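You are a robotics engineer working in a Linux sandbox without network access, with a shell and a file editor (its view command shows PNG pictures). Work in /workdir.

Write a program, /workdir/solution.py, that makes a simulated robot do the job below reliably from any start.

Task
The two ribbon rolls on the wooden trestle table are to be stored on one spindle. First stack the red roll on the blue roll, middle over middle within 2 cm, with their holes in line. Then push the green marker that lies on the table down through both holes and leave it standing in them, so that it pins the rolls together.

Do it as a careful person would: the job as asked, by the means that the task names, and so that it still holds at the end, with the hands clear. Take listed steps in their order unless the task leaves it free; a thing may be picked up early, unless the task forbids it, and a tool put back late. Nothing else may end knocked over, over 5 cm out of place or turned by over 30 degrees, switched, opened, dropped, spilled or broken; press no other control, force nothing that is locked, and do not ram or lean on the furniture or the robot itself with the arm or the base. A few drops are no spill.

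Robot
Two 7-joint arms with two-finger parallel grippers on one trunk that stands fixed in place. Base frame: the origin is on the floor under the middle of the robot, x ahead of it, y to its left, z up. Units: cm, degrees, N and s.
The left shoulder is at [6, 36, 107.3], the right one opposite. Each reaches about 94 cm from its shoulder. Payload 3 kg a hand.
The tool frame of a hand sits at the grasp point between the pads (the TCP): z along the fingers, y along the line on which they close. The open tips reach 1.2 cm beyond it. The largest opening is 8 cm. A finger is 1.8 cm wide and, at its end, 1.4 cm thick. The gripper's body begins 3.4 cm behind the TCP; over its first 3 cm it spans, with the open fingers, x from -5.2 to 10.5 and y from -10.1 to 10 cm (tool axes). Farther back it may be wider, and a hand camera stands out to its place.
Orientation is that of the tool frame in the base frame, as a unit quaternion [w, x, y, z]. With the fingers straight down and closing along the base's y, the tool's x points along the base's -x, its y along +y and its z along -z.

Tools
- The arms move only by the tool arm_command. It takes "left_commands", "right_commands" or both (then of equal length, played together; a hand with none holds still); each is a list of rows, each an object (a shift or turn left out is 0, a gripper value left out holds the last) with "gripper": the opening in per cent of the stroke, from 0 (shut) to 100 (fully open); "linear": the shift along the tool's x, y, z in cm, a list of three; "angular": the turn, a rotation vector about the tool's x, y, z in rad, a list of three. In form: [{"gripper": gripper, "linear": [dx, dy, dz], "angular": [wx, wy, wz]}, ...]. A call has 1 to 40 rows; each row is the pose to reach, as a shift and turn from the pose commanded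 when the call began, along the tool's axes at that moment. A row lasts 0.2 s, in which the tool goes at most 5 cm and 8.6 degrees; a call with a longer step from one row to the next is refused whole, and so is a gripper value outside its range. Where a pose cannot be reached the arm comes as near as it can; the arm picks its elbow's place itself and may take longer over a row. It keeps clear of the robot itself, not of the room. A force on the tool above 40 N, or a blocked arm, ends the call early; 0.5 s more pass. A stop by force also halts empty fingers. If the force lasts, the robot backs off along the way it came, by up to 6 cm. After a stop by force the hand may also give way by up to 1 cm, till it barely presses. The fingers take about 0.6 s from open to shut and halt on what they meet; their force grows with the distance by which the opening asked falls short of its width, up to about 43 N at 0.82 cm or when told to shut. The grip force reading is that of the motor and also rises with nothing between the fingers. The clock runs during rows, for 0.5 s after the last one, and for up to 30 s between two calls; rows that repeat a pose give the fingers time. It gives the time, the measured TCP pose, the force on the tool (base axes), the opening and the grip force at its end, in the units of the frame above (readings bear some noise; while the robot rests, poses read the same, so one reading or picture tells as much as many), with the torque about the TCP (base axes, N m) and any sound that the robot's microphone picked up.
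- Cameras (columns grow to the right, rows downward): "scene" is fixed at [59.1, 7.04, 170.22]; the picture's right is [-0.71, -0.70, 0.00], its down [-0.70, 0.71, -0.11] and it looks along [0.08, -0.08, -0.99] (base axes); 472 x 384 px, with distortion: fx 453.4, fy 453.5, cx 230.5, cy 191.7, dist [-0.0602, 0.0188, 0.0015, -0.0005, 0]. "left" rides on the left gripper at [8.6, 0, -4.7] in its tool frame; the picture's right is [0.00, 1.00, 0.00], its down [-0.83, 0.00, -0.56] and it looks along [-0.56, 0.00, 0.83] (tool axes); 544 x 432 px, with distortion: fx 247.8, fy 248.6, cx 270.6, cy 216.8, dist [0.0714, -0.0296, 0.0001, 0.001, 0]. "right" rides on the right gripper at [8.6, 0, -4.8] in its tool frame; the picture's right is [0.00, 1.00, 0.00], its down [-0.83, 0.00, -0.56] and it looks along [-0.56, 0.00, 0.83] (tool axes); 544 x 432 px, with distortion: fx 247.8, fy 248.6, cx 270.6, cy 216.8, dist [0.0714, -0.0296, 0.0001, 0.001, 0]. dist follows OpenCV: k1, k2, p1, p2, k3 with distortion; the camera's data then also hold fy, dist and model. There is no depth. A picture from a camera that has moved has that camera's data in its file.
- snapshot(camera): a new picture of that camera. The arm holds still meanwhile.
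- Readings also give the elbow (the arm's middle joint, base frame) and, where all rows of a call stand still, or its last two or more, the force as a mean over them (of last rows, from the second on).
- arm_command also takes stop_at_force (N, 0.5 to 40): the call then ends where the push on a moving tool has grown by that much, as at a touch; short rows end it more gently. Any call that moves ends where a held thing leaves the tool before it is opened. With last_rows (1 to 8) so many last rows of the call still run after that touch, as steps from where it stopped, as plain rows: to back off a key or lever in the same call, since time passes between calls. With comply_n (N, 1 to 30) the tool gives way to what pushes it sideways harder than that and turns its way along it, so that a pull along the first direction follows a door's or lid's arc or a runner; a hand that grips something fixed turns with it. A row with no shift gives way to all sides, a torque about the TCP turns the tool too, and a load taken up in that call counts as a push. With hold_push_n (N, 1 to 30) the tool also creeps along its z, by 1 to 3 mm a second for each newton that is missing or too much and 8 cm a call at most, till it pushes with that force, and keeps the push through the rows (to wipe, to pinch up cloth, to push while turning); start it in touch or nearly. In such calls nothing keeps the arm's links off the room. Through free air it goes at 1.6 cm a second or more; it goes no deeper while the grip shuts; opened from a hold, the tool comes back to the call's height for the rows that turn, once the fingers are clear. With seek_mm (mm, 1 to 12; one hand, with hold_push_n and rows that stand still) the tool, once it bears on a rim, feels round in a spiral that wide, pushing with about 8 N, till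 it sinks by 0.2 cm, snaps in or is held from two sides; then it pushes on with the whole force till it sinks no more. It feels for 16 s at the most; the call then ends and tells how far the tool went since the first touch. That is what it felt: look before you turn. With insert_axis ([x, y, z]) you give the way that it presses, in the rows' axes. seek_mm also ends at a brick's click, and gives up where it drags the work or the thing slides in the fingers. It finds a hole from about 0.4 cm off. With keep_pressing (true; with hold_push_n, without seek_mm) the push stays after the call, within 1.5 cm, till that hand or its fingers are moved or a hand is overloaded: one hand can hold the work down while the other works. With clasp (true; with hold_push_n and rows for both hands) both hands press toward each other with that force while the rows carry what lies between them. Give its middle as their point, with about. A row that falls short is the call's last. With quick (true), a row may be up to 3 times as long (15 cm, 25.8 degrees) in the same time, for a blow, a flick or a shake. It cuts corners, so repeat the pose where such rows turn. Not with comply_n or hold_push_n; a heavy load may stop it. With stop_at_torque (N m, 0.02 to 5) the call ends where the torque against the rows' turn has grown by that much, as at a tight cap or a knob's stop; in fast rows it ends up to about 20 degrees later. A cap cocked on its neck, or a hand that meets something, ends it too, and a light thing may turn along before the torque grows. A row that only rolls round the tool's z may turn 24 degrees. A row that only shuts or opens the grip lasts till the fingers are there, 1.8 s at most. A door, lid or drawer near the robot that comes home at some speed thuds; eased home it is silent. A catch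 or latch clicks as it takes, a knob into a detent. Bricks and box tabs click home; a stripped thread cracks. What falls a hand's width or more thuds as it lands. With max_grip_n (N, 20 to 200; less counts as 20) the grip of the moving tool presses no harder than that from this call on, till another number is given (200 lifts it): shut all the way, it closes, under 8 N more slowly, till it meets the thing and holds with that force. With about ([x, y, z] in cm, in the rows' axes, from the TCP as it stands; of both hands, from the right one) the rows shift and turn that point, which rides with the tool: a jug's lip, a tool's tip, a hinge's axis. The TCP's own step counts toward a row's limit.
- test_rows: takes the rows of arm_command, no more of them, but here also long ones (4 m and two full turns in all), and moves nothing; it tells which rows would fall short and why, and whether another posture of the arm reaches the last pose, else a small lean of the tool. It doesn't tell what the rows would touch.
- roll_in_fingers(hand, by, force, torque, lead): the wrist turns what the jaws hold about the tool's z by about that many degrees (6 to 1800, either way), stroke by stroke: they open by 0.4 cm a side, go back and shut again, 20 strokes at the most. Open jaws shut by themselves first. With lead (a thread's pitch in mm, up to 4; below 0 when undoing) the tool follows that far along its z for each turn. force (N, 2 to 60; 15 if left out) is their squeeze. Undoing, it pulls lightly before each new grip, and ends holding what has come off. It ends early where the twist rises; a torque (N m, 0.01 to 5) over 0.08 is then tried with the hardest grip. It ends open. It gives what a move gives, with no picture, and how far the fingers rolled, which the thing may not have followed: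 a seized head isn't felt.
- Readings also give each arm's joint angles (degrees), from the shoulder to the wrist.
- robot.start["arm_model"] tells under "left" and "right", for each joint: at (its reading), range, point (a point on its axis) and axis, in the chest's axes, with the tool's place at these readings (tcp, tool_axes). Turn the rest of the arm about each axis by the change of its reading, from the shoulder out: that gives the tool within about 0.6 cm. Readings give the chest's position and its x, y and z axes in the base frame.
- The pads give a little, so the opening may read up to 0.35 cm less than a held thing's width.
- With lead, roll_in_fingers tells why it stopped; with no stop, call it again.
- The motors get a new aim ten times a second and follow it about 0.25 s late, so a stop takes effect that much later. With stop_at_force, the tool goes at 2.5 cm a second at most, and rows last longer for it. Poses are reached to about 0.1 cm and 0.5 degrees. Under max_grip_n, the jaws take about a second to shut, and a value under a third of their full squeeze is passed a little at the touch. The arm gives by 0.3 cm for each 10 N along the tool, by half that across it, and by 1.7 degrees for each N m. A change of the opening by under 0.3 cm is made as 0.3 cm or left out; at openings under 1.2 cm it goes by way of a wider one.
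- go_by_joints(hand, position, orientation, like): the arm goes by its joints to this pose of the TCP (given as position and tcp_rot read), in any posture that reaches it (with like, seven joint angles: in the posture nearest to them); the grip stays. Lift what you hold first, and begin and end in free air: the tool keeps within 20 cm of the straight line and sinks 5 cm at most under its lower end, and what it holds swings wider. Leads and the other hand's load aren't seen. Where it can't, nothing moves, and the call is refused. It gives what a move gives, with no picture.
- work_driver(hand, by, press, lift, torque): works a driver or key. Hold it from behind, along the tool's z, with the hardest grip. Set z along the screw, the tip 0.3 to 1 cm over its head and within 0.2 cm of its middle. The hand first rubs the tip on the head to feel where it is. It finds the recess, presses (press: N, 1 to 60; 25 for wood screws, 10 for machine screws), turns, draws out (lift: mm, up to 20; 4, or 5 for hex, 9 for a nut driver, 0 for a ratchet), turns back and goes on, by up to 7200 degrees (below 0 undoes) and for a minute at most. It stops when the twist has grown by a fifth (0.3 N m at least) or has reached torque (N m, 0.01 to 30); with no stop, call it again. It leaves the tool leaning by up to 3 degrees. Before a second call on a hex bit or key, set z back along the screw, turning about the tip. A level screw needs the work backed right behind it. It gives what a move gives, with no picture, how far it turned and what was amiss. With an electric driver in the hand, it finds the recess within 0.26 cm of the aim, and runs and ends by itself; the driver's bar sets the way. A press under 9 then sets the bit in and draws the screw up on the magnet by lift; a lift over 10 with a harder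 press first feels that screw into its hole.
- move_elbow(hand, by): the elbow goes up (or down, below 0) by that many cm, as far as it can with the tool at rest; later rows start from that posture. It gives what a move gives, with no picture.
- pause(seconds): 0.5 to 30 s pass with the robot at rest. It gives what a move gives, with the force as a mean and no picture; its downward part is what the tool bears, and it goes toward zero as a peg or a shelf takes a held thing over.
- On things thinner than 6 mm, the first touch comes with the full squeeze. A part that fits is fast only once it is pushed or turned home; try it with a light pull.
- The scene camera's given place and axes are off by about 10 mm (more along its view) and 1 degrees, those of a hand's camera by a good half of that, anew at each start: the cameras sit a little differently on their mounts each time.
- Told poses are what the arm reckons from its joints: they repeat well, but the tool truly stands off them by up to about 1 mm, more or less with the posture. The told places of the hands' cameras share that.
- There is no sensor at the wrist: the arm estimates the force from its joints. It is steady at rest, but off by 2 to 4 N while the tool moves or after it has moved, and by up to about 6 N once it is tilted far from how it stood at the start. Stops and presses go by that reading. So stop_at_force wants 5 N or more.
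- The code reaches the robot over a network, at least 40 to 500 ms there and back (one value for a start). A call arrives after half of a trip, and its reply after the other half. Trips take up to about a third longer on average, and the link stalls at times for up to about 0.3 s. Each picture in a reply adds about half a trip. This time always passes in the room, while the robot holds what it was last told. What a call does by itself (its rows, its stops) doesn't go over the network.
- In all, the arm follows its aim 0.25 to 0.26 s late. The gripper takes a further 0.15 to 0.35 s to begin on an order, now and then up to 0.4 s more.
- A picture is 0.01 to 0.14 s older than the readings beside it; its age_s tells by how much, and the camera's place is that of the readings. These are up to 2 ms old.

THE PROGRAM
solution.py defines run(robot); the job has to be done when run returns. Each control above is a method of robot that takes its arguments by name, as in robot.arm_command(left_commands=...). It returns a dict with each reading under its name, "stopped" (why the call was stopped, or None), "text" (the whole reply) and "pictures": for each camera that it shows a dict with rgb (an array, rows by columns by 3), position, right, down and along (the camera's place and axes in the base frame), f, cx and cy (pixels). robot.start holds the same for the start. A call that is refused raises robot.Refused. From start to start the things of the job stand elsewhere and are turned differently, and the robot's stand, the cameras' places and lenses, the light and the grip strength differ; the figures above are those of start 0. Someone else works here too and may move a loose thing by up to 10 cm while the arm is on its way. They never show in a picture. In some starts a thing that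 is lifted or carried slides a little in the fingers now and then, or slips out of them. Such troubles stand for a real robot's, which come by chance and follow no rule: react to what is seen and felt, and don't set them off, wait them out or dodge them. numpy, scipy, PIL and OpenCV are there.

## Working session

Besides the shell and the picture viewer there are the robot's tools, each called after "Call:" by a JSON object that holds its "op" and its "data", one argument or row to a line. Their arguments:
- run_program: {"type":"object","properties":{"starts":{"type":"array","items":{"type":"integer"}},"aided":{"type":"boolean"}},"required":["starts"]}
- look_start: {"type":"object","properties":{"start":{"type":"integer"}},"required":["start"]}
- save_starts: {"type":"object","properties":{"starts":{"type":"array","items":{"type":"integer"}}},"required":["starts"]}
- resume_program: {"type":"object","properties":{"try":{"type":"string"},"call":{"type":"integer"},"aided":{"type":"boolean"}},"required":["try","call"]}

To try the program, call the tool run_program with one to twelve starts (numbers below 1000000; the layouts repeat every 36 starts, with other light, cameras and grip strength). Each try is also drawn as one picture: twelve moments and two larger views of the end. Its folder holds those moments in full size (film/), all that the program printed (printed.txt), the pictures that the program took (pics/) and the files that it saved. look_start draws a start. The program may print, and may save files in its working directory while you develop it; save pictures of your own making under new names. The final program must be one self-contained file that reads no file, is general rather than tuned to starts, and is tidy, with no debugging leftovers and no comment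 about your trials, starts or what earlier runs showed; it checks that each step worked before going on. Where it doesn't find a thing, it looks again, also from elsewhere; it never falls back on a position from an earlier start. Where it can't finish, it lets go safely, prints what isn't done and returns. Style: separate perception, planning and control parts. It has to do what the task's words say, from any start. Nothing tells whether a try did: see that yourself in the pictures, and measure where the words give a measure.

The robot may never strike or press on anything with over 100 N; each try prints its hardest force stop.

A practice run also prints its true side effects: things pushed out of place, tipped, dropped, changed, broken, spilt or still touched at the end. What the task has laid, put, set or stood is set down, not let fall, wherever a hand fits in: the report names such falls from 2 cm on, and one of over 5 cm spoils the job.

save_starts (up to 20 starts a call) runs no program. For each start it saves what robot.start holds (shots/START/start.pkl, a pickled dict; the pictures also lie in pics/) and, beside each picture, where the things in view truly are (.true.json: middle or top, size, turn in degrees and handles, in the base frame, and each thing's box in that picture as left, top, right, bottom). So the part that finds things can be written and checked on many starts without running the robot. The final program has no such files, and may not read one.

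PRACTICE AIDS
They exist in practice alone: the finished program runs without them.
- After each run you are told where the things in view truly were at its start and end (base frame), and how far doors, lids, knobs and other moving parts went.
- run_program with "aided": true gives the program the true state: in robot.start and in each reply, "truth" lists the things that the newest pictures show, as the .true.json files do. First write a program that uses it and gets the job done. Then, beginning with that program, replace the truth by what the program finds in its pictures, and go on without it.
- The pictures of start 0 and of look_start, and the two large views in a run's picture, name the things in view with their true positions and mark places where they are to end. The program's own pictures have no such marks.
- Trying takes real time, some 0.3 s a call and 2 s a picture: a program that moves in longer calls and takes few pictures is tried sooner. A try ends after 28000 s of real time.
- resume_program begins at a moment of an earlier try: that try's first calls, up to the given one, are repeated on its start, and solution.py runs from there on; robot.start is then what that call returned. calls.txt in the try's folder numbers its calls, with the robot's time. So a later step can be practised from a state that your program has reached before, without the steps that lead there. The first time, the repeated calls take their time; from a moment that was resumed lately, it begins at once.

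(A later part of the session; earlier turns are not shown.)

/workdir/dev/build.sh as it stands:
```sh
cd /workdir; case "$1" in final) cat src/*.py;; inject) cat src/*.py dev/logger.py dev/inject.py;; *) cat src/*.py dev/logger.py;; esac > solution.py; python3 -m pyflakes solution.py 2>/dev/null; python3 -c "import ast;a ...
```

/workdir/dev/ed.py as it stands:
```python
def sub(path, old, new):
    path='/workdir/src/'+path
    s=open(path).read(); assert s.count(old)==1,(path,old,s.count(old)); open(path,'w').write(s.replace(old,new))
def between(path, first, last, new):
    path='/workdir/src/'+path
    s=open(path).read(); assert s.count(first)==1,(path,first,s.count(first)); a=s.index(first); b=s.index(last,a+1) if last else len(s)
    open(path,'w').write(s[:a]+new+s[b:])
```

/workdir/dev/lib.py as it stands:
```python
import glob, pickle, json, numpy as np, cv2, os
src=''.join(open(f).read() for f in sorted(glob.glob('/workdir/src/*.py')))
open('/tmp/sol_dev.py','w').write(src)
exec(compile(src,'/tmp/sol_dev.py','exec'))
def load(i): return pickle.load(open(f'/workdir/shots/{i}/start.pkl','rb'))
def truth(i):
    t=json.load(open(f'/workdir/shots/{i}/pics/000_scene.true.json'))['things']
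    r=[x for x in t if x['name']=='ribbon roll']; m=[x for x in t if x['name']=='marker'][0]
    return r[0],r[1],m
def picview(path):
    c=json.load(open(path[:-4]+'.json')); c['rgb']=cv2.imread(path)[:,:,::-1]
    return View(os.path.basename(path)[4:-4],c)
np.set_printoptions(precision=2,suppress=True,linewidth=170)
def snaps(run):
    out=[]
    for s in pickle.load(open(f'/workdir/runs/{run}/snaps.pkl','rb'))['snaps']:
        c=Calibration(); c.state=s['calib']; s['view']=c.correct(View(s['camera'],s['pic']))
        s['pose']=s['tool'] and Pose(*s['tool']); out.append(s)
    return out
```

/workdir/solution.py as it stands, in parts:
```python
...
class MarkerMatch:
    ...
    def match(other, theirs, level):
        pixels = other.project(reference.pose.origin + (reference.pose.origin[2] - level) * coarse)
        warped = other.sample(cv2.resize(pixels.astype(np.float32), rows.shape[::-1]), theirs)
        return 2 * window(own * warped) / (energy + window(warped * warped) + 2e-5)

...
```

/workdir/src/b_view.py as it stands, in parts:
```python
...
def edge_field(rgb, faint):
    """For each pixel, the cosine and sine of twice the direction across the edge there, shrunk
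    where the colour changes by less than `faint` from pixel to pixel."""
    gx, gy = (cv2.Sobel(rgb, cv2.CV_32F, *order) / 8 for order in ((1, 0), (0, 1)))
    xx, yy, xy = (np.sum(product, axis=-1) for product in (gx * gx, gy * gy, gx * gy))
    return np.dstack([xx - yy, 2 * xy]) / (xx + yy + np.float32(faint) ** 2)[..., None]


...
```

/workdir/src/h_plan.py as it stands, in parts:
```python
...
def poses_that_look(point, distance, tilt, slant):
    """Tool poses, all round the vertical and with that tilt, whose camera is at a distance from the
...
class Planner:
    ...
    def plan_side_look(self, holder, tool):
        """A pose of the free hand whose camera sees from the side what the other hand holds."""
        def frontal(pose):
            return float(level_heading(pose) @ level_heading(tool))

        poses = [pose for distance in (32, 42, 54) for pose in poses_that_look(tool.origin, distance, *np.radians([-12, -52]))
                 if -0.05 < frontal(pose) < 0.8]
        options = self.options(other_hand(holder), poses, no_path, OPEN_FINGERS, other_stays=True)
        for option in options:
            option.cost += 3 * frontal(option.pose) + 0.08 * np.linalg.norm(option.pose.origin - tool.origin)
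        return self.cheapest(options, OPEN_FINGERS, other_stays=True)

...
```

View /workdir/runs/012_start38/film.png

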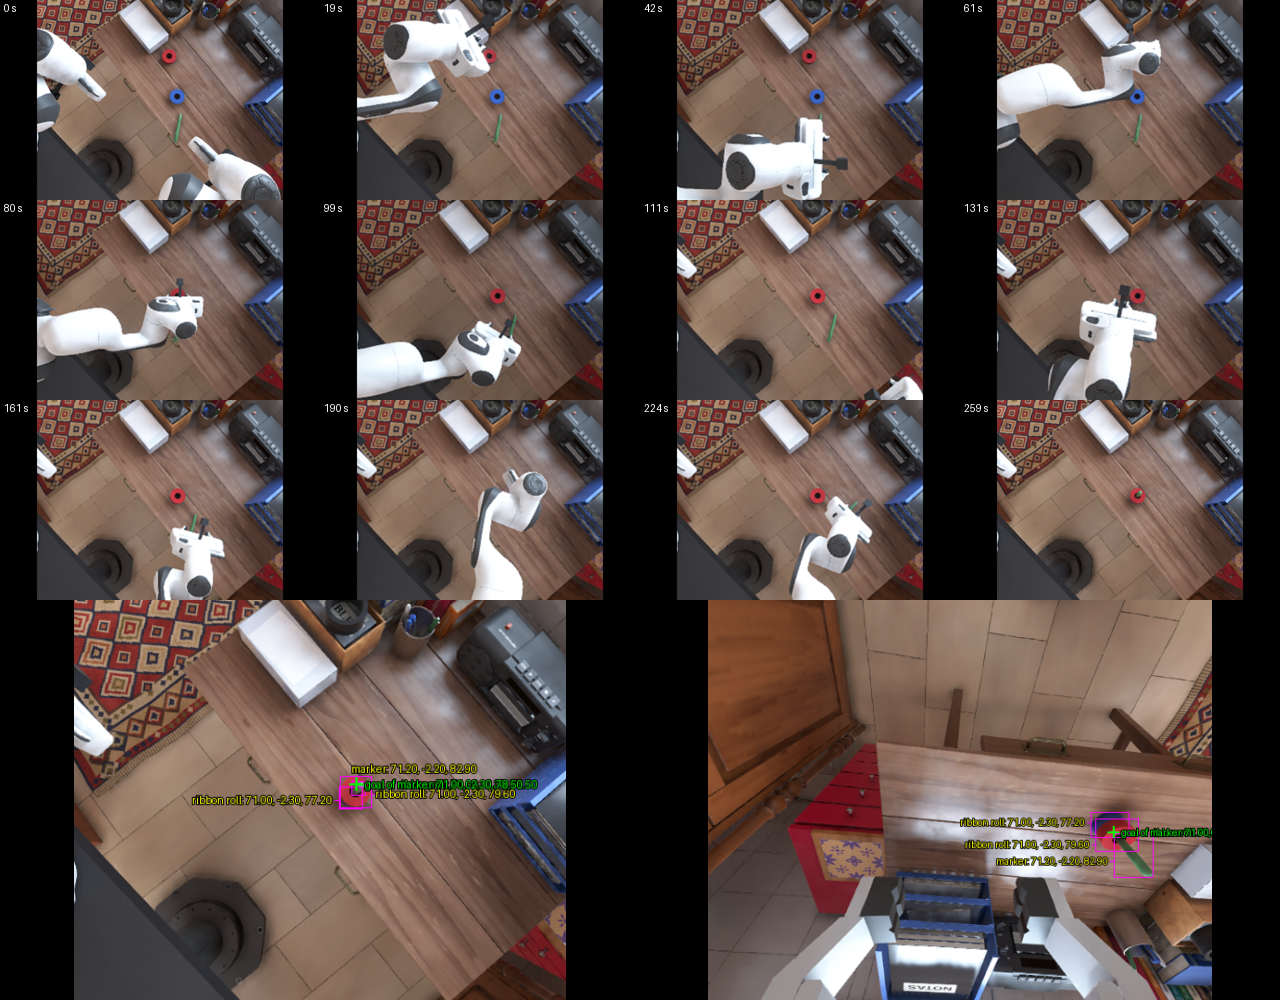

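```bash
cd /workdir && sh dev/build.sh final && wc -l solution.py && awk 'length>120{print FILENAME": "FNR": "length}' solution.py; python3 -m pycodestyle --max-line-length=120 solution.py 2>&1 | head; python3 - <<'EOF'
import ast,re
s=open('/workdir/solution.py').read(); t=ast.parse(s)
names=[n.name for n in ast.walk(t) if isinstance(n,(ast.FunctionDef,ast.ClassDef))]+[n.id for n in ast.walk(t) if isinstance(n,ast.Name) and isinstance(n.ctx,ast.Store)]+[n.attr for n in ast.walk(t) if isinstance(n,ast.Attribute) and isinstance(n.ctx,ast.Store)]
print('unused',[n for n in set(names) if len(re.findall(r'\b'+n+r'\b',s))<2])
for f in ast.walk(t):
    if isinstance(f,ast.FunctionDef):
        loads={n.id for n in ast.walk(f) if isinstance(n,ast.Name) and isinstance(n.ctx,ast.Load)}
        st={n.id for n in ast.walk(f) if isinstance(n,ast.Name) and isinstance(n.ctx,ast.Store)}|{a.arg for a in f.args.args}
        if st-loads-{'_','self'}: print(f.name,st-loads)
L=s.split('\n')
for i,l in enumerate(L):
    if re.match(r'(def|class|@dataclass)',l) and not L[i-1].startswith('@') and not (L[i-1]=='' and (L[i-2]=='' or L[i-2].startswith('#'))): print('blank',i+1,l)
    if i>2 and l=='' and L[i-1]=='' and L[i-2]=='': print('three',i)
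print(re.findall(r'(?i).*(?:\btrial|debug|start \d|truth|open\().*',s))
EOF
cat dev/t_mem.py
```

```text
1884 solution.py
solution.py: 1274: 126
python3.13: No module named pycodestyle
unused []
['        def misses(trial):', '            return np.sum((view.project(outline(trial)[0]) - found) * directions, axis=1)', '        def residuals(trial):', '            return np.concatenate([weight * misses(trial), 0.5 * (trial - guess) / slack])']
from lib import *
import sys,resource,time,tracemalloc
S=snaps('008_start10')[:9]; w=World(); w.calibration.state=S[-1]['calib']
st=load(10); P=Planner(st,w); P.postures={h:np.radians(st[h+'_joint angles']) for h in HANDS}
tracemalloc.start()
def T(n,f):
    tracemalloc.reset_peak(); t=time.time(); r=f(); print(n,round(tracemalloc.get_traced_memory()[1]/1e6),'MB',round(time.time()-t,1),'s'); return r
V=[s['view'] for s in S]
T('depth',lambda:measure_depth(V[1],(V[0],V[2]),76))
for n in w.NAMES: T(n,lambda:w.sight(V[4],n,np.array([70,0,76.]),50))
T('survey',lambda:w.add_survey(V))
T('plan',lambda:P.plan_grasp('red','left'))
T('stand',lambda:find_standing_marker(V[4],w.things['red']))
```

```bash
cd /workdir/dev && python3 - <<'EOF'
from ed import *
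sub('h_plan.py','''        poses = [pose for distance in (32, 42, 54) for pose in poses_that_look(tool.origin, distance, *np.radians([-12, -52]))
''','''        tilt, slant = np.radians([-12, -52])
        poses = [pose for distance in (32, 42, 54) for pose in poses_that_look(tool.origin, distance, tilt, slant)
''')
sub('b_view.py','(np.sum(product, axis=-1) for product in','(np.sum(term, axis=-1) for term in')
s=open('/workdir/src/b_view.py').read().replace('trial','values'); open('/workdir/src/b_view.py','w').write(s)
EOF
python3 t_mem.py | tr '\n' ';'; cd ..; sh dev/build.sh final; awk 'length>120' solution.py; cp -r src dev/src_bak_015; tail -4 solution.py
```

```text
depth 77 MB 1.0 s;red 41 MB 0.5 s;blue 41 MB 0.2 s;marker 82 MB 0.1 s;survey 137 MB 7.0 s;

def run(robot):
    Job(robot).run()Traceback (most recent call last):
  File "/workdir/dev/t_mem.py", line 12, in <module>
    T('plan',lambda:P.plan_grasp('red','left'))
    ~^^^^^^^^^^^^^^^^^^^^^^^^^^^^^^^^^^^^^^^^^^
  File "/workdir/dev/t_mem.py", line 7, in T
    tracemalloc.reset_peak(); t=time.time(); r=f(); print(n,round(tracemalloc.get_traced_memory()[1]/1e6),'MB',round(time.time()-t,1),'s'); return r
                                               ~^^
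  File "/workdir/dev/t_mem.py", line 12, in <lambda>
    T('plan',lambda:P.plan_grasp('red','left'))
                    ~~~~~~~~~~~~^^^^^^^^^^^^^^
  File "/tmp/sol_dev.py", line 1286, in plan_grasp
    thing = self.world.things[name]
            ~~~~~~~~~~~~~~~~~^^^^^^
KeyError: 'red'
```

Call:
{"op": "run_program", "data": {
  "starts": [1100,1101,1102,1103,1104,1105,1106,1107,1108,1109,1110,1112]
}}

```text
start 1100: the program ran to its end; ended at 125 s after 78 calls; force stops 0; side effects: none; picture: runs/015_start1100/film.png
truly, at the start (base frame, cm): ribbon roll middle [59.2, 28.7, 77.2], turned 32.0 degrees; ribbon roll middle [64.2, 18.5, 77.2], turned -9.0 degrees; marker middle [59.9, -3.5, 76.7], turned 60.0 degrees; tissue middle [73.6, 46.7, 82.8], its own corners [[67.6, 54.0, 82.8], [69.7, 38.1, 82.8], [79.6, 39.4, 82.8], [77.6, 55.3, 82.8]], 100% lying open; tissue box middle [73.6, 46.7, 79.4], turned -87.0 degrees; duct tape roll middle [87.3, 43.5, 88.8], turned 3.0 degrees; webcam middle [86.3, 53.2, 88.6], turned -57.0 degrees; cable box middle [87.1, 48.0, 81.6], turned -87.0 degrees; wooden box middle [87.1, 48.0, 81.7], turned -87.0 degrees
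truly, at the end (base frame, cm): ribbon roll middle [64.3, 18.5, 79.6], turned 16.0 degrees; ribbon roll middle [64.2, 18.5, 77.2], turned -9.0 degrees; marker middle [64.3, 18.4, 82.9], turned -165.0 degrees; tissue middle [73.6, 46.7, 82.8], its own corners [[67.6, 54.0, 82.8], [69.7, 38.1, 82.8], [79.6, 39.4, 82.8], [77.6, 55.3, 82.8]], 100% lying open; tissue box middle [73.6, 46.7, 79.4], turned -87.0 degrees
truly, parts that move: trestle table drawer slides from 0 (shut) to 336 (open) mm: 0 at the start, 0 to 0 on the way, 0 at the end
Done: the red roll lies on the blue one, and the marker stands in both holes.

start 1101: the program ran to its end; ended at 200 s after 126 calls; force stops 0; side effects: none; picture: runs/015_start1101/film.png
truly, at the start (base frame, cm): ribbon roll middle [61.2, 15.7, 77.2], turned -115.0 degrees; ribbon roll middle [59.2, -9.1, 77.2], turned 156.0 degrees; marker middle [82.6, -7.1, 76.7], turned -18.0 degrees; tissue middle [71.7, 44.1, 82.8], its own corners [[65.5, 51.1, 82.8], [68.1, 35.4, 82.8], [78.0, 37.0, 82.8], [75.4, 52.8, 82.8]], 100% lying open; duct tape roll middle [85.5, 41.4, 88.8], turned 5.0 degrees; tissue box middle [71.7, 44.1, 79.4], turned -85.0 degrees; webcam middle [84.1, 51.0, 88.6], turned -55.0 degrees; cable box middle [85.1, 45.8, 81.6], turned -85.0 degrees; wooden box middle [85.1, 45.8, 81.7], turned -85.0 degrees; ballpoint pen middle [96.3, 31.1, 83.4], turned 9.0 degrees; ballpoint pen middle [97.6, 34.1, 83.4], turned 6.0 degrees; book middle [97.8, 47.0, 90.0], turned -85.0 degrees; marker middle [98.7, 32.3, 83.3], turned 9.0 degrees
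truly, at the end (base frame, cm): ribbon roll middle [59.3, -9.2, 79.6], turned -115.0 degrees; ribbon roll middle [59.2, -9.1, 77.2], turned 156.0 degrees; marker middle [59.3, -9.2, 82.9], turned -179.0 degrees; tissue middle [71.7, 44.1, 82.8], its own corners [[65.5, 51.1, 82.8], [68.1, 35.4, 82.8], [78.0, 37.0, 82.8], [75.4, 52.8, 82.8]], 100% lying open; tissue box middle [71.7, 44.1, 79.4], turned -85.0 degrees
truly, parts that move: cassette radio play key slides from 0 (shut) to 4 (open) mm: -0 at the start, -0 to -0 on the way, -0 at the end; cassette radio stop key slides from 0 (shut) to 4 (open) mm: -0 at the start, -0 to -0 on the way, -0 at the end; cassette radio rewind key slides from 0 (shut) to 4 (open) mm: -0 at the start, -0 to -0 on the way, -0 at the end; cassette radio forward key slides from 0 (shut) to 4 (open) mm: -0 at the start, -0 to -0 on the way, -0 at the end; cassette radio mode switch slides from 0 (shut) to 36 (open) mm: 0 at the start, 0 to 0 on the way, 0 at the end; trestle table drawer slides from 0 (shut) to 336 (open) mm: 0 at the start, 0 to 0 on the way, 0 at the end; cassette radio volume dial turns from 0 (shut) to 240 (open) degrees: 0 at the start, 0 to 0 on the way, 0 at the end; cassette radio cassette door turns from 0 (shut) to 48 (open) degrees: 0 at the start, 0 to 0 on the way, 0 at the end
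Setback: the marker slipped out of the fingers.
Done: the red roll lies on the blue one, and the marker stands in both holes.

start 1102: the program ran to its end; ended at 128 s after 80 calls; force stops 0; side effects: none; picture: runs/015_start1102/film.png
truly, at the start (base frame, cm): ribbon roll middle [58.7, 3.6, 77.2], turned -127.0 degrees; ribbon roll middle [76.3, -29.0, 77.2], turned -136.0 degrees; marker middle [64.9, -15.1, 76.7], turned -94.0 degrees; tissue middle [79.1, 29.4, 82.8], its own corners [[74.4, 37.6, 82.8], [73.9, 21.6, 82.8], [83.9, 21.3, 82.8], [84.4, 37.3, 82.8]], 100% lying open; tissue box middle [79.1, 29.4, 79.4], turned -96.0 degrees; duct tape roll middle [92.2, 24.1, 88.8], turned -6.0 degrees; webcam middle [92.6, 33.8, 88.6], turned -66.0 degrees; cable box middle [92.6, 28.6, 81.6], turned -96.0 degrees; wooden box middle [92.6, 28.6, 81.7], turned -96.0 degrees; ballpoint pen middle [100.7, 11.9, 83.4], turned -2.0 degrees; trestle table drawer middle [71.1, -5.7, 65.8], slid to 0.0 (shut 0.0, open 33.6); ballpoint pen middle [102.6, 14.6, 83.4], turned -6.0 degrees; marker middle [103.3, 12.7, 83.3], turned -3.0 degrees; ballpoint pen middle [104.4, 9.2, 83.4], turned -6.0 degrees; book middle [105.3, 27.3, 90.0], turned -96.0 degrees
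truly, at the end (base frame, cm): ribbon roll middle [76.2, -29.0, 79.6], turned -157.0 degrees; ribbon roll middle [76.3, -29.0, 77.2], turned -136.0 degrees; marker middle [76.2, -29.1, 82.9], turned -45.0 degrees
truly, parts that move: trestle table drawer slides from 0 (shut) to 336 (open) mm: 0 at the start, 0 to 0 on the way, 0 at the end; cassette radio tuning dial turns from 0 (shut) to 270 (open) degrees: 40 at the start, 40 to 40 on the way, 40 at the end; cassette radio eject key slides from 0 (shut) to 4 (open) mm: -0 at the start, -0 to -0 on the way, -0 at the end; cassette radio stop key slides from 0 (shut) to 4 (open) mm: -0 at the start, -0 to -0 on the way, -0 at the end; cassette radio forward key slides from 0 (shut) to 4 (open) mm: -0 at the start, -0 to -0 on the way, -0 at the end; cassette radio volume dial turns from 0 (shut) to 240 (open) degrees: 0 at the start, 0 to 0 on the way, 0 at the end; cassette radio cassette door turns from 0 (shut) to 48 (open) degrees: 0 at the start, 0 to 0 on the way, 0 at the end; cassette radio play key slides from 0 (shut) to 4 (open) mm: -0 at the start, -0 to -0 on the way, -0 at the end
Done: the red roll lies on the blue one, and the marker stands in both holes.

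start 1103: the program ran to its end; ended at 223 s after 118 calls; force stops 0; side effects: none; picture: runs/015_start1103/film.png
truly, at the start (base frame, cm): ribbon roll middle [66.5, 26.4, 77.2], turned 127.0 degrees; ribbon roll middle [87.7, -0.8, 77.2], turned -114.0 degrees; marker middle [62.7, -0.9, 76.7], turned -81.0 degrees; tissue middle [73.3, 53.6, 82.8], its own corners [[67.0, 60.6, 82.8], [69.9, 44.8, 82.8], [79.7, 46.6, 82.8], [76.8, 62.4, 82.8]], 100% lying open; duct tape roll middle [87.2, 51.2, 88.8], turned 6.0 degrees; tissue box middle [73.3, 53.6, 79.4], turned -84.0 degrees; trestle table drawer middle [73.0, 17.6, 65.8], slid to 0.0 (shut 0.0, open 33.6); ballpoint pen middle [98.1, 41.1, 83.4], turned 10.0 degrees; cable box middle [86.7, 55.6, 81.6], turned -84.0 degrees; webcam middle [85.6, 60.7, 88.6], turned -54.0 degrees; wooden box middle [86.7, 55.6, 81.7], turned -84.0 degrees
truly, at the end (base frame, cm): ribbon roll middle [87.7, -0.8, 79.6], turned 112.0 degrees; ribbon roll middle [87.7, -0.8, 77.2], turned -114.0 degrees; marker middle [87.7, -0.9, 82.9], turned -75.0 degrees; tissue middle [73.3, 53.6, 82.8], its own corners [[67.0, 60.6, 82.8], [69.9, 44.8, 82.8], [79.7, 46.6, 82.8], [76.8, 62.4, 82.8]], 100% lying open
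truly, parts that move: trestle table drawer slides from 0 (shut) to 336 (open) mm: 0 at the start, 0 to 0 on the way, 0 at the end; cassette radio rewind key slides from 0 (shut) to 4 (open) mm: -0 at the start, -0 to -0 on the way, -0 at the end; cassette radio play key slides from 0 (shut) to 4 (open) mm: -0 at the start, -0 to -0 on the way, -0 at the end; cassette radio tuning dial turns from 0 (shut) to 270 (open) degrees: 40 at the start, 40 to 40 on the way, 40 at the end; cassette radio volume dial turns from 0 (shut) to 240 (open) degrees: 0 at the start, 0 to 0 on the way, 0 at the end; cassette radio eject key slides from 0 (shut) to 4 (open) mm: -0 at the start, -0 to -0 on the way, -0 at the end; cassette radio stop key slides from 0 (shut) to 4 (open) mm: -0 at the start, -0 to -0 on the way, -0 at the end; cassette radio forward key slides from 0 (shut) to 4 (open) mm: -0 at the start, -0 to -0 on the way, -0 at the end
Done: the red roll lies on the blue one, and the marker stands in both holes.

start 1104: the program ran to its end; ended at 126 s after 79 calls; force stops 0; side effects: none; picture: runs/015_start1104/film.png
truly, at the start (base frame, cm): ribbon roll middle [78.4, 19.5, 77.2], turned -169.0 degrees; ribbon roll middle [77.3, 5.4, 77.2], turned -42.0 degrees; marker middle [75.0, -7.4, 76.7], turned 90.0 degrees; tissue middle [76.5, 39.3, 82.8], its own corners [[71.1, 47.0, 82.8], [72.0, 31.0, 82.8], [82.0, 31.6, 82.8], [81.1, 47.5, 82.8]], 100% lying open; tissue box middle [76.5, 39.3, 79.4], turned -91.0 degrees; duct tape roll middle [90.0, 35.1, 88.8], turned -1.0 degrees; webcam middle [89.6, 44.8, 88.6], turned -61.0 degrees; cable box middle [90.1, 39.6, 81.6], turned -91.0 degrees; wooden box middle [90.1, 39.6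, 81.7], turned -91.0 degrees; ballpoint pen middle [99.5, 23.7, 83.4], turned 3.0 degrees; trestle table drawer middle [71.6, 3.6, 65.8], slid to 0.0 (shut 0.0, open 33.6); letter middle [99.6, -31.6, 83.7], turned -81.0 degrees; ballpoint pen middle [101.2, 26.5, 83.4], turned -1.0 degrees; marker middle [102.1, 24.7, 83.3], turned 2.0 degrees; book middle [102.8, 39.4, 90.0], turned -91.0 degrees; cassette radio tuning dial middle [106.5, -13.4, 86.5], turned to 40.0 degrees (shut 0.0, open 270.0)
truly, at the end (base frame, cm): ribbon roll middle [77.3, 5.4, 79.6], turned 176.0 degrees; ribbon roll middle [77.3, 5.4, 77.2], turned -42.0 degrees; marker middle [77.3, 5.5, 82.9], turned -150.0 degrees; tissue middle [76.5, 39.3, 82.8], its own corners [[71.1, 47.0, 82.8], [72.0, 31.0, 82.8], [82.0, 31.6, 82.8], [81.1, 47.5, 82.8]], 100% lying open
truly, parts that move: trestle table drawer slides from 0 (shut) to 336 (open) mm: 0 at the start, 0 to 0 on the way, 0 at the end; cassette radio tuning dial turns from 0 (shut) to 270 (open) degrees: 40 at the start, 40 to 40 on the way, 40 at the end; cassette radio rewind key slides from 0 (shut) to 4 (open) mm: -0 at the start, -0 to -0 on the way, -0 at the end; cassette radio play key slides from 0 (shut) to 4 (open) mm: -0 at the start, -0 to -0 on the way, -0 at the end; cassette radio forward key slides from 0 (shut) to 4 (open) mm: -0 at the start, -0 to -0 on the way, -0 at the end; cassette radio stop key slides from 0 (shut) to 4 (open) mm: -0 at the start, -0 to -0 on the way, -0 at the end; cassette radio eject key slides from 0 (shut) to 4 (open) mm: -0 at the start, -0 to -0 on the way, -0 at the end; cassette radio mode switch slides from 0 (shut) to 36 (open) mm: 0 at the start, 0 to 0 on the way, 0 at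 the end
Done: the red roll lies on the blue one, and the marker stands in both holes.

start 1105: the program ran to its end; ended at 202 s after 115 calls; force stops 0; side effects: none; picture: runs/015_start1105/film.png
truly, at the start (base frame, cm): ribbon roll middle [83.8, 19.5, 77.2], turned 145.0 degrees; ribbon roll middle [74.1, 5.1, 77.2], turned 100.0 degrees; marker middle [83.2, -4.9, 76.7], turned -171.0 degrees; tissue middle [70.1, 52.1, 82.8], its own corners [[63.7, 59.0, 82.8], [66.7, 43.3, 82.8], [76.5, 45.2, 82.8], [73.5, 60.9, 82.8]], 100% lying open; tissue box middle [70.1, 52.1, 79.4], turned -83.0 degrees; duct tape roll middle [84.0, 49.7, 88.8], turned 7.0 degrees
truly, at the end (base frame, cm): ribbon roll middle [74.1, 5.2, 79.6], turned 130.0 degrees; ribbon roll middle [74.1, 5.1, 77.2], turned 100.0 degrees; marker middle [74.1, 5.3, 82.9], turned 179.0 degrees; tissue middle [70.1, 52.1, 82.8], its own corners [[63.7, 59.0, 82.8], [66.7, 43.3, 82.8], [76.5, 45.2, 82.8], [73.5, 60.9, 82.8]], 100% lying open; tissue box middle [70.1, 52.1, 79.4], turned -83.0 degrees
truly, parts that move: cassette radio mode switch slides from 0 (shut) to 36 (open) mm: 0 at the start, 0 to 0 on the way, 0 at the end; cassette radio rewind key slides from 0 (shut) to 4 (open) mm: -0 at the start, -0 to -0 on the way, -0 at the end; cassette radio play key slides from 0 (shut) to 4 (open) mm: -0 at the start, -0 to -0 on the way, -0 at the end; cassette radio forward key slides from 0 (shut) to 4 (open) mm: -0 at the start, -0 to -0 on the way, -0 at the end; cassette radio stop key slides from 0 (shut) to 4 (open) mm: -0 at the start, -0 to -0 on the way, -0 at the end; cassette radio eject key slides from 0 (shut) to 4 (open) mm: -0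 at the start, -0 to -0 on the way, -0 at the end; cassette radio tuning dial turns from 0 (shut) to 270 (open) degrees: 40 at the start, 40 to 40 on the way, 40 at the end; cassette radio cassette door turns from 0 (shut) to 48 (open) degrees: 0 at the start, 0 to 0 on the way, 0 at the end
Done: the red roll lies on the blue one, and the marker stands in both holes.

start 1106: the program ran to its end; ended at 151 s after 104 calls; force stops 0; side effects: none; picture: runs/015_start1106/film.png
truly, at the start (base frame, cm): ribbon roll middle [72.1, -33.2, 77.2], turned -150.0 degrees; ribbon roll middle [72.2, -48.8, 77.2], turned 112.0 degrees; marker middle [55.5, -36.3, 76.7], turned 148.0 degrees; letter middle [55.1, -89.0, 83.7], turned -123.0 degrees; folder middle [58.9, -93.3, 92.9], turned -133.0 degrees; tissue middle [85.1, -20.9, 82.8], its own corners [[86.2, -11.5, 82.8], [76.2, -24.0, 82.8], [84.1, -30.3, 82.8], [94.0, -17.8, 82.8]], 100% lying open; folder middle [58.9, -93.3, 91.7], turned -133.0 degrees
truly, at the end (base frame, cm): ribbon roll middle [72.3, -48.8, 79.6], turned -160.0 degrees; ribbon roll middle [72.2, -48.8, 77.2], turned 112.0 degrees; marker middle [72.5, -48.4, 82.9], turned 74.0 degrees
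truly, parts that move: cassette radio stop key slides from 0 (shut) to 4 (open) mm: -0 at the start, -0 to -0 on the way, -0 at the end; cassette radio forward key slides from 0 (shut) to 4 (open) mm: -0 at the start, -0 to -0 on the way, -0 at the end; cassette radio play key slides from 0 (shut) to 4 (open) mm: -0 at the start, -0 to -0 on the way, -0 at the end; cassette radio rewind key slides from 0 (shut) to 4 (open) mm: -0 at the start, -0 to -0 on the way, -0 at the end; cassette radio volume dial turns from 0 (shut) to 240 (open) degrees: 0 at the start, 0 to 0 on the way, 0 at the end; cassette radio cassette door turns from 0 (shut) to 48 (open) degrees: 0 at the start, 0 to 0 on the way, 0 at the end; cassette radio mode switch slides from 0 (shut) to 36 (open) mm: 0 at the start, 0 to 0 on the way, 0 at the end; cassette radio eject key slides from 0 (shut) to 4 (open) mm: -0 at the start, -0 to -0 on the way, -0 at the end
Setback: the marker slipped out of the fingers.
Done: the red roll lies on the blue one, and the marker stands in both holes.

start 1107: the program ran to its end; ended at 190 s after 105 calls; force stops 0; side effects: none; picture: runs/015_start1107/film.png
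truly, at the start (base frame, cm): ribbon roll middle [63.2, 8.0, 77.2], turned 104.0 degrees; ribbon roll middle [82.3, -9.8, 77.2], turned 108.0 degrees; marker middle [70.8, -10.8, 76.7], turned 146.0 degrees; tissue middle [83.2, 33.8, 82.8], its own corners [[78.5, 42.0, 82.8], [78.0, 26.0, 82.8], [87.9, 25.7, 82.8], [88.5, 41.7, 82.8]], 100% lying open
truly, at the end (base frame, cm): ribbon roll middle [82.5, -9.7, 79.6], turned 78.0 degrees; ribbon roll middle [82.3, -9.8, 77.2], turned 108.0 degrees; marker middle [82.5, -9.9, 82.9], turned -95.0 degrees
truly, parts that move: cassette radio tuning dial turns from 0 (shut) to 270 (open) degrees: 40 at the start, 40 to 40 on the way, 40 at the end; cassette radio eject key slides from 0 (shut) to 4 (open) mm: -0 at the start, -0 to -0 on the way, -0 at the end; cassette radio stop key slides from 0 (shut) to 4 (open) mm: -0 at the start, -0 to -0 on the way, -0 at the end; cassette radio forward key slides from 0 (shut) to 4 (open) mm: -0 at the start, -0 to -0 on the way, -0 at the end; cassette radio play key slides from 0 (shut) to 4 (open) mm: -0 at the start, -0 to -0 on the way, -0 at the end; cassette radio volume dial turns from 0 (shut) to 240 (open) degrees: 0 at the start, 0 to 0 on the way, 0 at the end; trestle table drawer slides from 0 (shut) to 336 (open) mm: 0 at the start, 0 to 0 on the way, 0 at the end; cassette radio cassette door turns from 0 (shut) to 48 (open) degrees: 0 at the start, 0 to 0 on the way, 0 at the end
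Done: the red roll lies on the blue one, and the marker stands in both holes.

start 1108: the program ran to its end; ended at 205 s after 135 calls; force stops 0; side effects: none; picture: runs/015_start1108/film.png
truly, at the start (base frame, cm): ribbon roll middle [77.4, 33.0, 77.2], turned 101.0 degrees; ribbon roll middle [68.5, -0.4, 77.2], turned -64.0 degrees; marker middle [85.1, -0.6, 76.7], turned 128.0 degrees
truly, at the end (base frame, cm): ribbon roll middle [68.5, -0.4, 79.6], turned 71.0 degrees; ribbon roll middle [68.5, -0.4, 77.2], turned -64.0 degrees; marker middle [68.7, -0.2, 82.9], turned -10.0 degrees
truly, parts that move: cassette radio rewind key slides from 0 (shut) to 4 (open) mm: -0 at the start, -0 to -0 on the way, -0 at the end; trestle table drawer slides from 0 (shut) to 336 (open) mm: 0 at the start, 0 to 0 on the way, 0 at the end; cassette radio play key slides from 0 (shut) to 4 (open) mm: -0 at the start, -0 to -0 on the way, -0 at the end; cassette radio forward key slides from 0 (shut) to 4 (open) mm: -0 at the start, -0 to -0 on the way, -0 at the end; cassette radio cassette door turns from 0 (shut) to 48 (open) degrees: 0 at the start, 0 to 0 on the way, 0 at the end; cassette radio volume dial turns from 0 (shut) to 240 (open) degrees: 0 at the start, 0 to 0 on the way, 0 at the end; cassette radio tuning dial turns from 0 (shut) to 270 (open) degrees: 40 at the start, 40 to 40 on the way, 40 at the end; cassette radio eject key slides from 0 (shut) to 4 (open) mm: -0 at the start, -0 to -0 on the way, -0 at the end
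Setback: the marker is not where it was.
Done: the red roll lies on the blue one, and the marker stands in both holes.

start 1109: the program ran to its end; ended at 167 s after 104 calls; force stops 0; side effects: none; picture: runs/015_start1109/film.png
truly, at the start (base frame, cm): ribbon roll middle [66.0, 20.2, 77.2], turned 20.0 degrees; ribbon roll middle [89.1, -0.5, 77.2], turned 65.0 degrees; marker middle [70.8, -3.4, 76.7], turned 67.0 degrees; tissue middle [79.3, 43.9, 82.8], its own corners [[73.1, 51.0, 82.8], [75.5, 35.2, 82.8], [85.4, 36.7, 82.8], [83.0, 52.5, 82.8]], 100% lying open
truly, at the end (base frame, cm): ribbon roll middle [89.2, -0.5, 79.6], turned -9.0 degrees; ribbon roll middle [89.1, -0.5, 77.2], turned 65.0 degrees; marker middle [89.0, -0.5, 82.9], turned -60.0 degrees
truly, parts that move: cassette radio tuning dial turns from 0 (shut) to 270 (open) degrees: 40 at the start, 40 to 40 on the way, 40 at the end; cassette radio aerial turns from 0 (shut) to 88 (open) degrees: 2 at the start, 2 to 2 on the way, 2 at the end; cassette radio eject key slides from 0 (shut) to 4 (open) mm: -0 at the start, -0 to -0 on the way, -0 at the end; cassette radio volume dial turns from 0 (shut) to 240 (open) degrees: 0 at the start, 0 to 0 on the way, 0 at the end; cassette radio stop key slides from 0 (shut) to 4 (open) mm: -0 at the start, -0 to -0 on the way, -0 at the end; cassette radio forward key slides from 0 (shut) to 4 (open) mm: -0 at the start, -0 to -0 on the way, -0 at the end; cassette radio play key slides from 0 (shut) to 4 (open) mm: -0 at the start, -0 to -0 on the way, -0 at the end; cassette radio rewind key slides from 0 (shut) to 4 (open) mm: -0 at the start, -0 to -0 on the way, -0 at the end
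Done: the red roll lies on the blue one, and the marker stands in both holes.

start 1110: the program ran to its end; ended at 168 s after 103 calls; force stops 0; side effects: none; picture: runs/015_start1110/film.png
truly, at the start (base frame, cm): ribbon roll middle [60.6, 14.3, 77.2], turned -133.0 degrees; ribbon roll middle [59.2, -0.6, 77.2], turned 162.0 degrees; marker middle [75.4, -13.6, 76.7], turned 111.0 degrees; tissue middle [76.4, 36.6, 82.8], its own corners [[71.3, 44.5, 82.8], [71.6, 28.5, 82.8], [81.6, 28.7, 82.8], [81.3, 44.7, 82.8]], 100% lying open; tissue box middle [76.4, 36.6, 79.4], turned -93.0 degrees; duct tape roll middle [89.7, 31.9, 88.8], turned -3.0 degrees; webcam middle [89.7, 41.7, 88.6], turned -63.0 degrees; cable box middle [90.0, 36.4, 81.6], turned -93.0 degrees; wooden box middle [90.0, 36.4, 81.7], turned -93.0 degrees; ballpoint pen middle [98.9, 20.2, 83.4], turned 1.0 degrees; ballpoint pen middle [100.7, 23.0, 83.4], turned -3.0 degrees; marker middle [101.5, 21.2, 83.3], turned 1.0 degrees; trestle table drawer middle [70.4, 1.0, 65.8], slid to 0.0 (shut 0.0, open 33.6); book middle [102.6, 35.8, 90.0], turned -93.0 degrees; book middle [102.6, 35.8, 87.1], turned -94.0 degrees; ballpoint pen middle [102.8, 17.7, 83.4], turned -3.0 degrees
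truly, at the end (base frame, cm): ribbon roll middle [59.2, -0.6, 79.6], turned -132.0 degrees; ribbon roll middle [59.2, -0.6, 77.2], turned 162.0 degrees; marker middle [59.2, -0.4, 82.9], turned 58.0 degrees; tissue middle [76.4, 36.6, 82.8], its own corners [[71.3, 44.5, 82.8], [71.6, 28.5, 82.8], [81.6, 28.7, 82.8], [81.3, 44.7, 82.8]], 100% lying open
truly, parts that move: trestle table drawer slides from 0 (shut) to 336 (open) mm: 0 at the start, 0 to 0 on the way, 0 at the end; cassette radio tuning dial turns from 0 (shut) to 270 (open) degrees: 40 at the start, 40 to 40 on the way, 40 at the end; cassette radio volume dial turns from 0 (shut) to 240 (open) degrees: 0 at the start, 0 to 0 on the way, 0 at the end; cassette radio cassette door turns from 0 (shut) to 48 (open) degrees: 0 at the start, 0 to 0 on the way, 0 at the end
Done: the red roll lies on the blue one, and the marker stands in both holes.

start 1112: the program ran to its end; ended at 134 s after 84 calls; force stops 0; side effects: none; picture: runs/015_start1112/film.png
truly, at the start (base frame, cm): ribbon roll middle [71.3, -42.6, 77.2], turned -172.0 degrees; ribbon roll middle [43.0, -52.7, 77.2], turned 64.0 degrees; marker middle [65.4, -62.6, 76.7], turned 154.0 degrees; tissue middle [89.4, -22.1, 82.8], its own corners [[89.9, -12.7, 82.8], [80.7, -25.8, 82.8], [88.9, -31.5, 82.8], [98.1, -18.4, 82.8]], 100% lying open
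truly, at the end (base frame, cm): ribbon roll middle [43.0, -52.7, 79.6], turned 143.0 degrees; ribbon roll middle [43.0, -52.7, 77.2], turned 64.0 degrees; marker middle [43.1, -52.7, 82.9], turned -165.0 degrees
truly, parts that move: cassette radio tuning dial turns from 0 (shut) to 270 (open) degrees: 40 at the start, 40 to 40 on the way, 40 at the end; cassette radio forward key slides from 0 (shut) to 4 (open) mm: -0 at the start, -0 to -0 on the way, -0 at the end; cassette radio play key slides from 0 (shut) to 4 (open) mm: -0 at the start, -0 to -0 on the way, -0 at the end; cassette radio volume dial turns from 0 (shut) to 240 (open) degrees: 0 at the start, 0 to 0 on the way, 0 at the end; cassette radio rewind key slides from 0 (shut) to 4 (open) mm: -0 at the start, -0 to -0 on the way, -0 at the end; cassette radio aerial turns from 0 (shut) to 88 (open) degrees: 2 at the start, 2 to 2 on the way, 2 at the end; cassette radio eject key slides from 0 (shut) to 4 (open) mm: -0 at the start, -0 to -0 on the way, -0 at the end; cassette radio stop key slides from 0 (shut) to 4 (open) mm: -0 at the start, -0 to -0 on the way, -0 at the end
Setback: the marker is not where it was.
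Done: the red roll lies on the blue one, and the marker stands in both holes.
```

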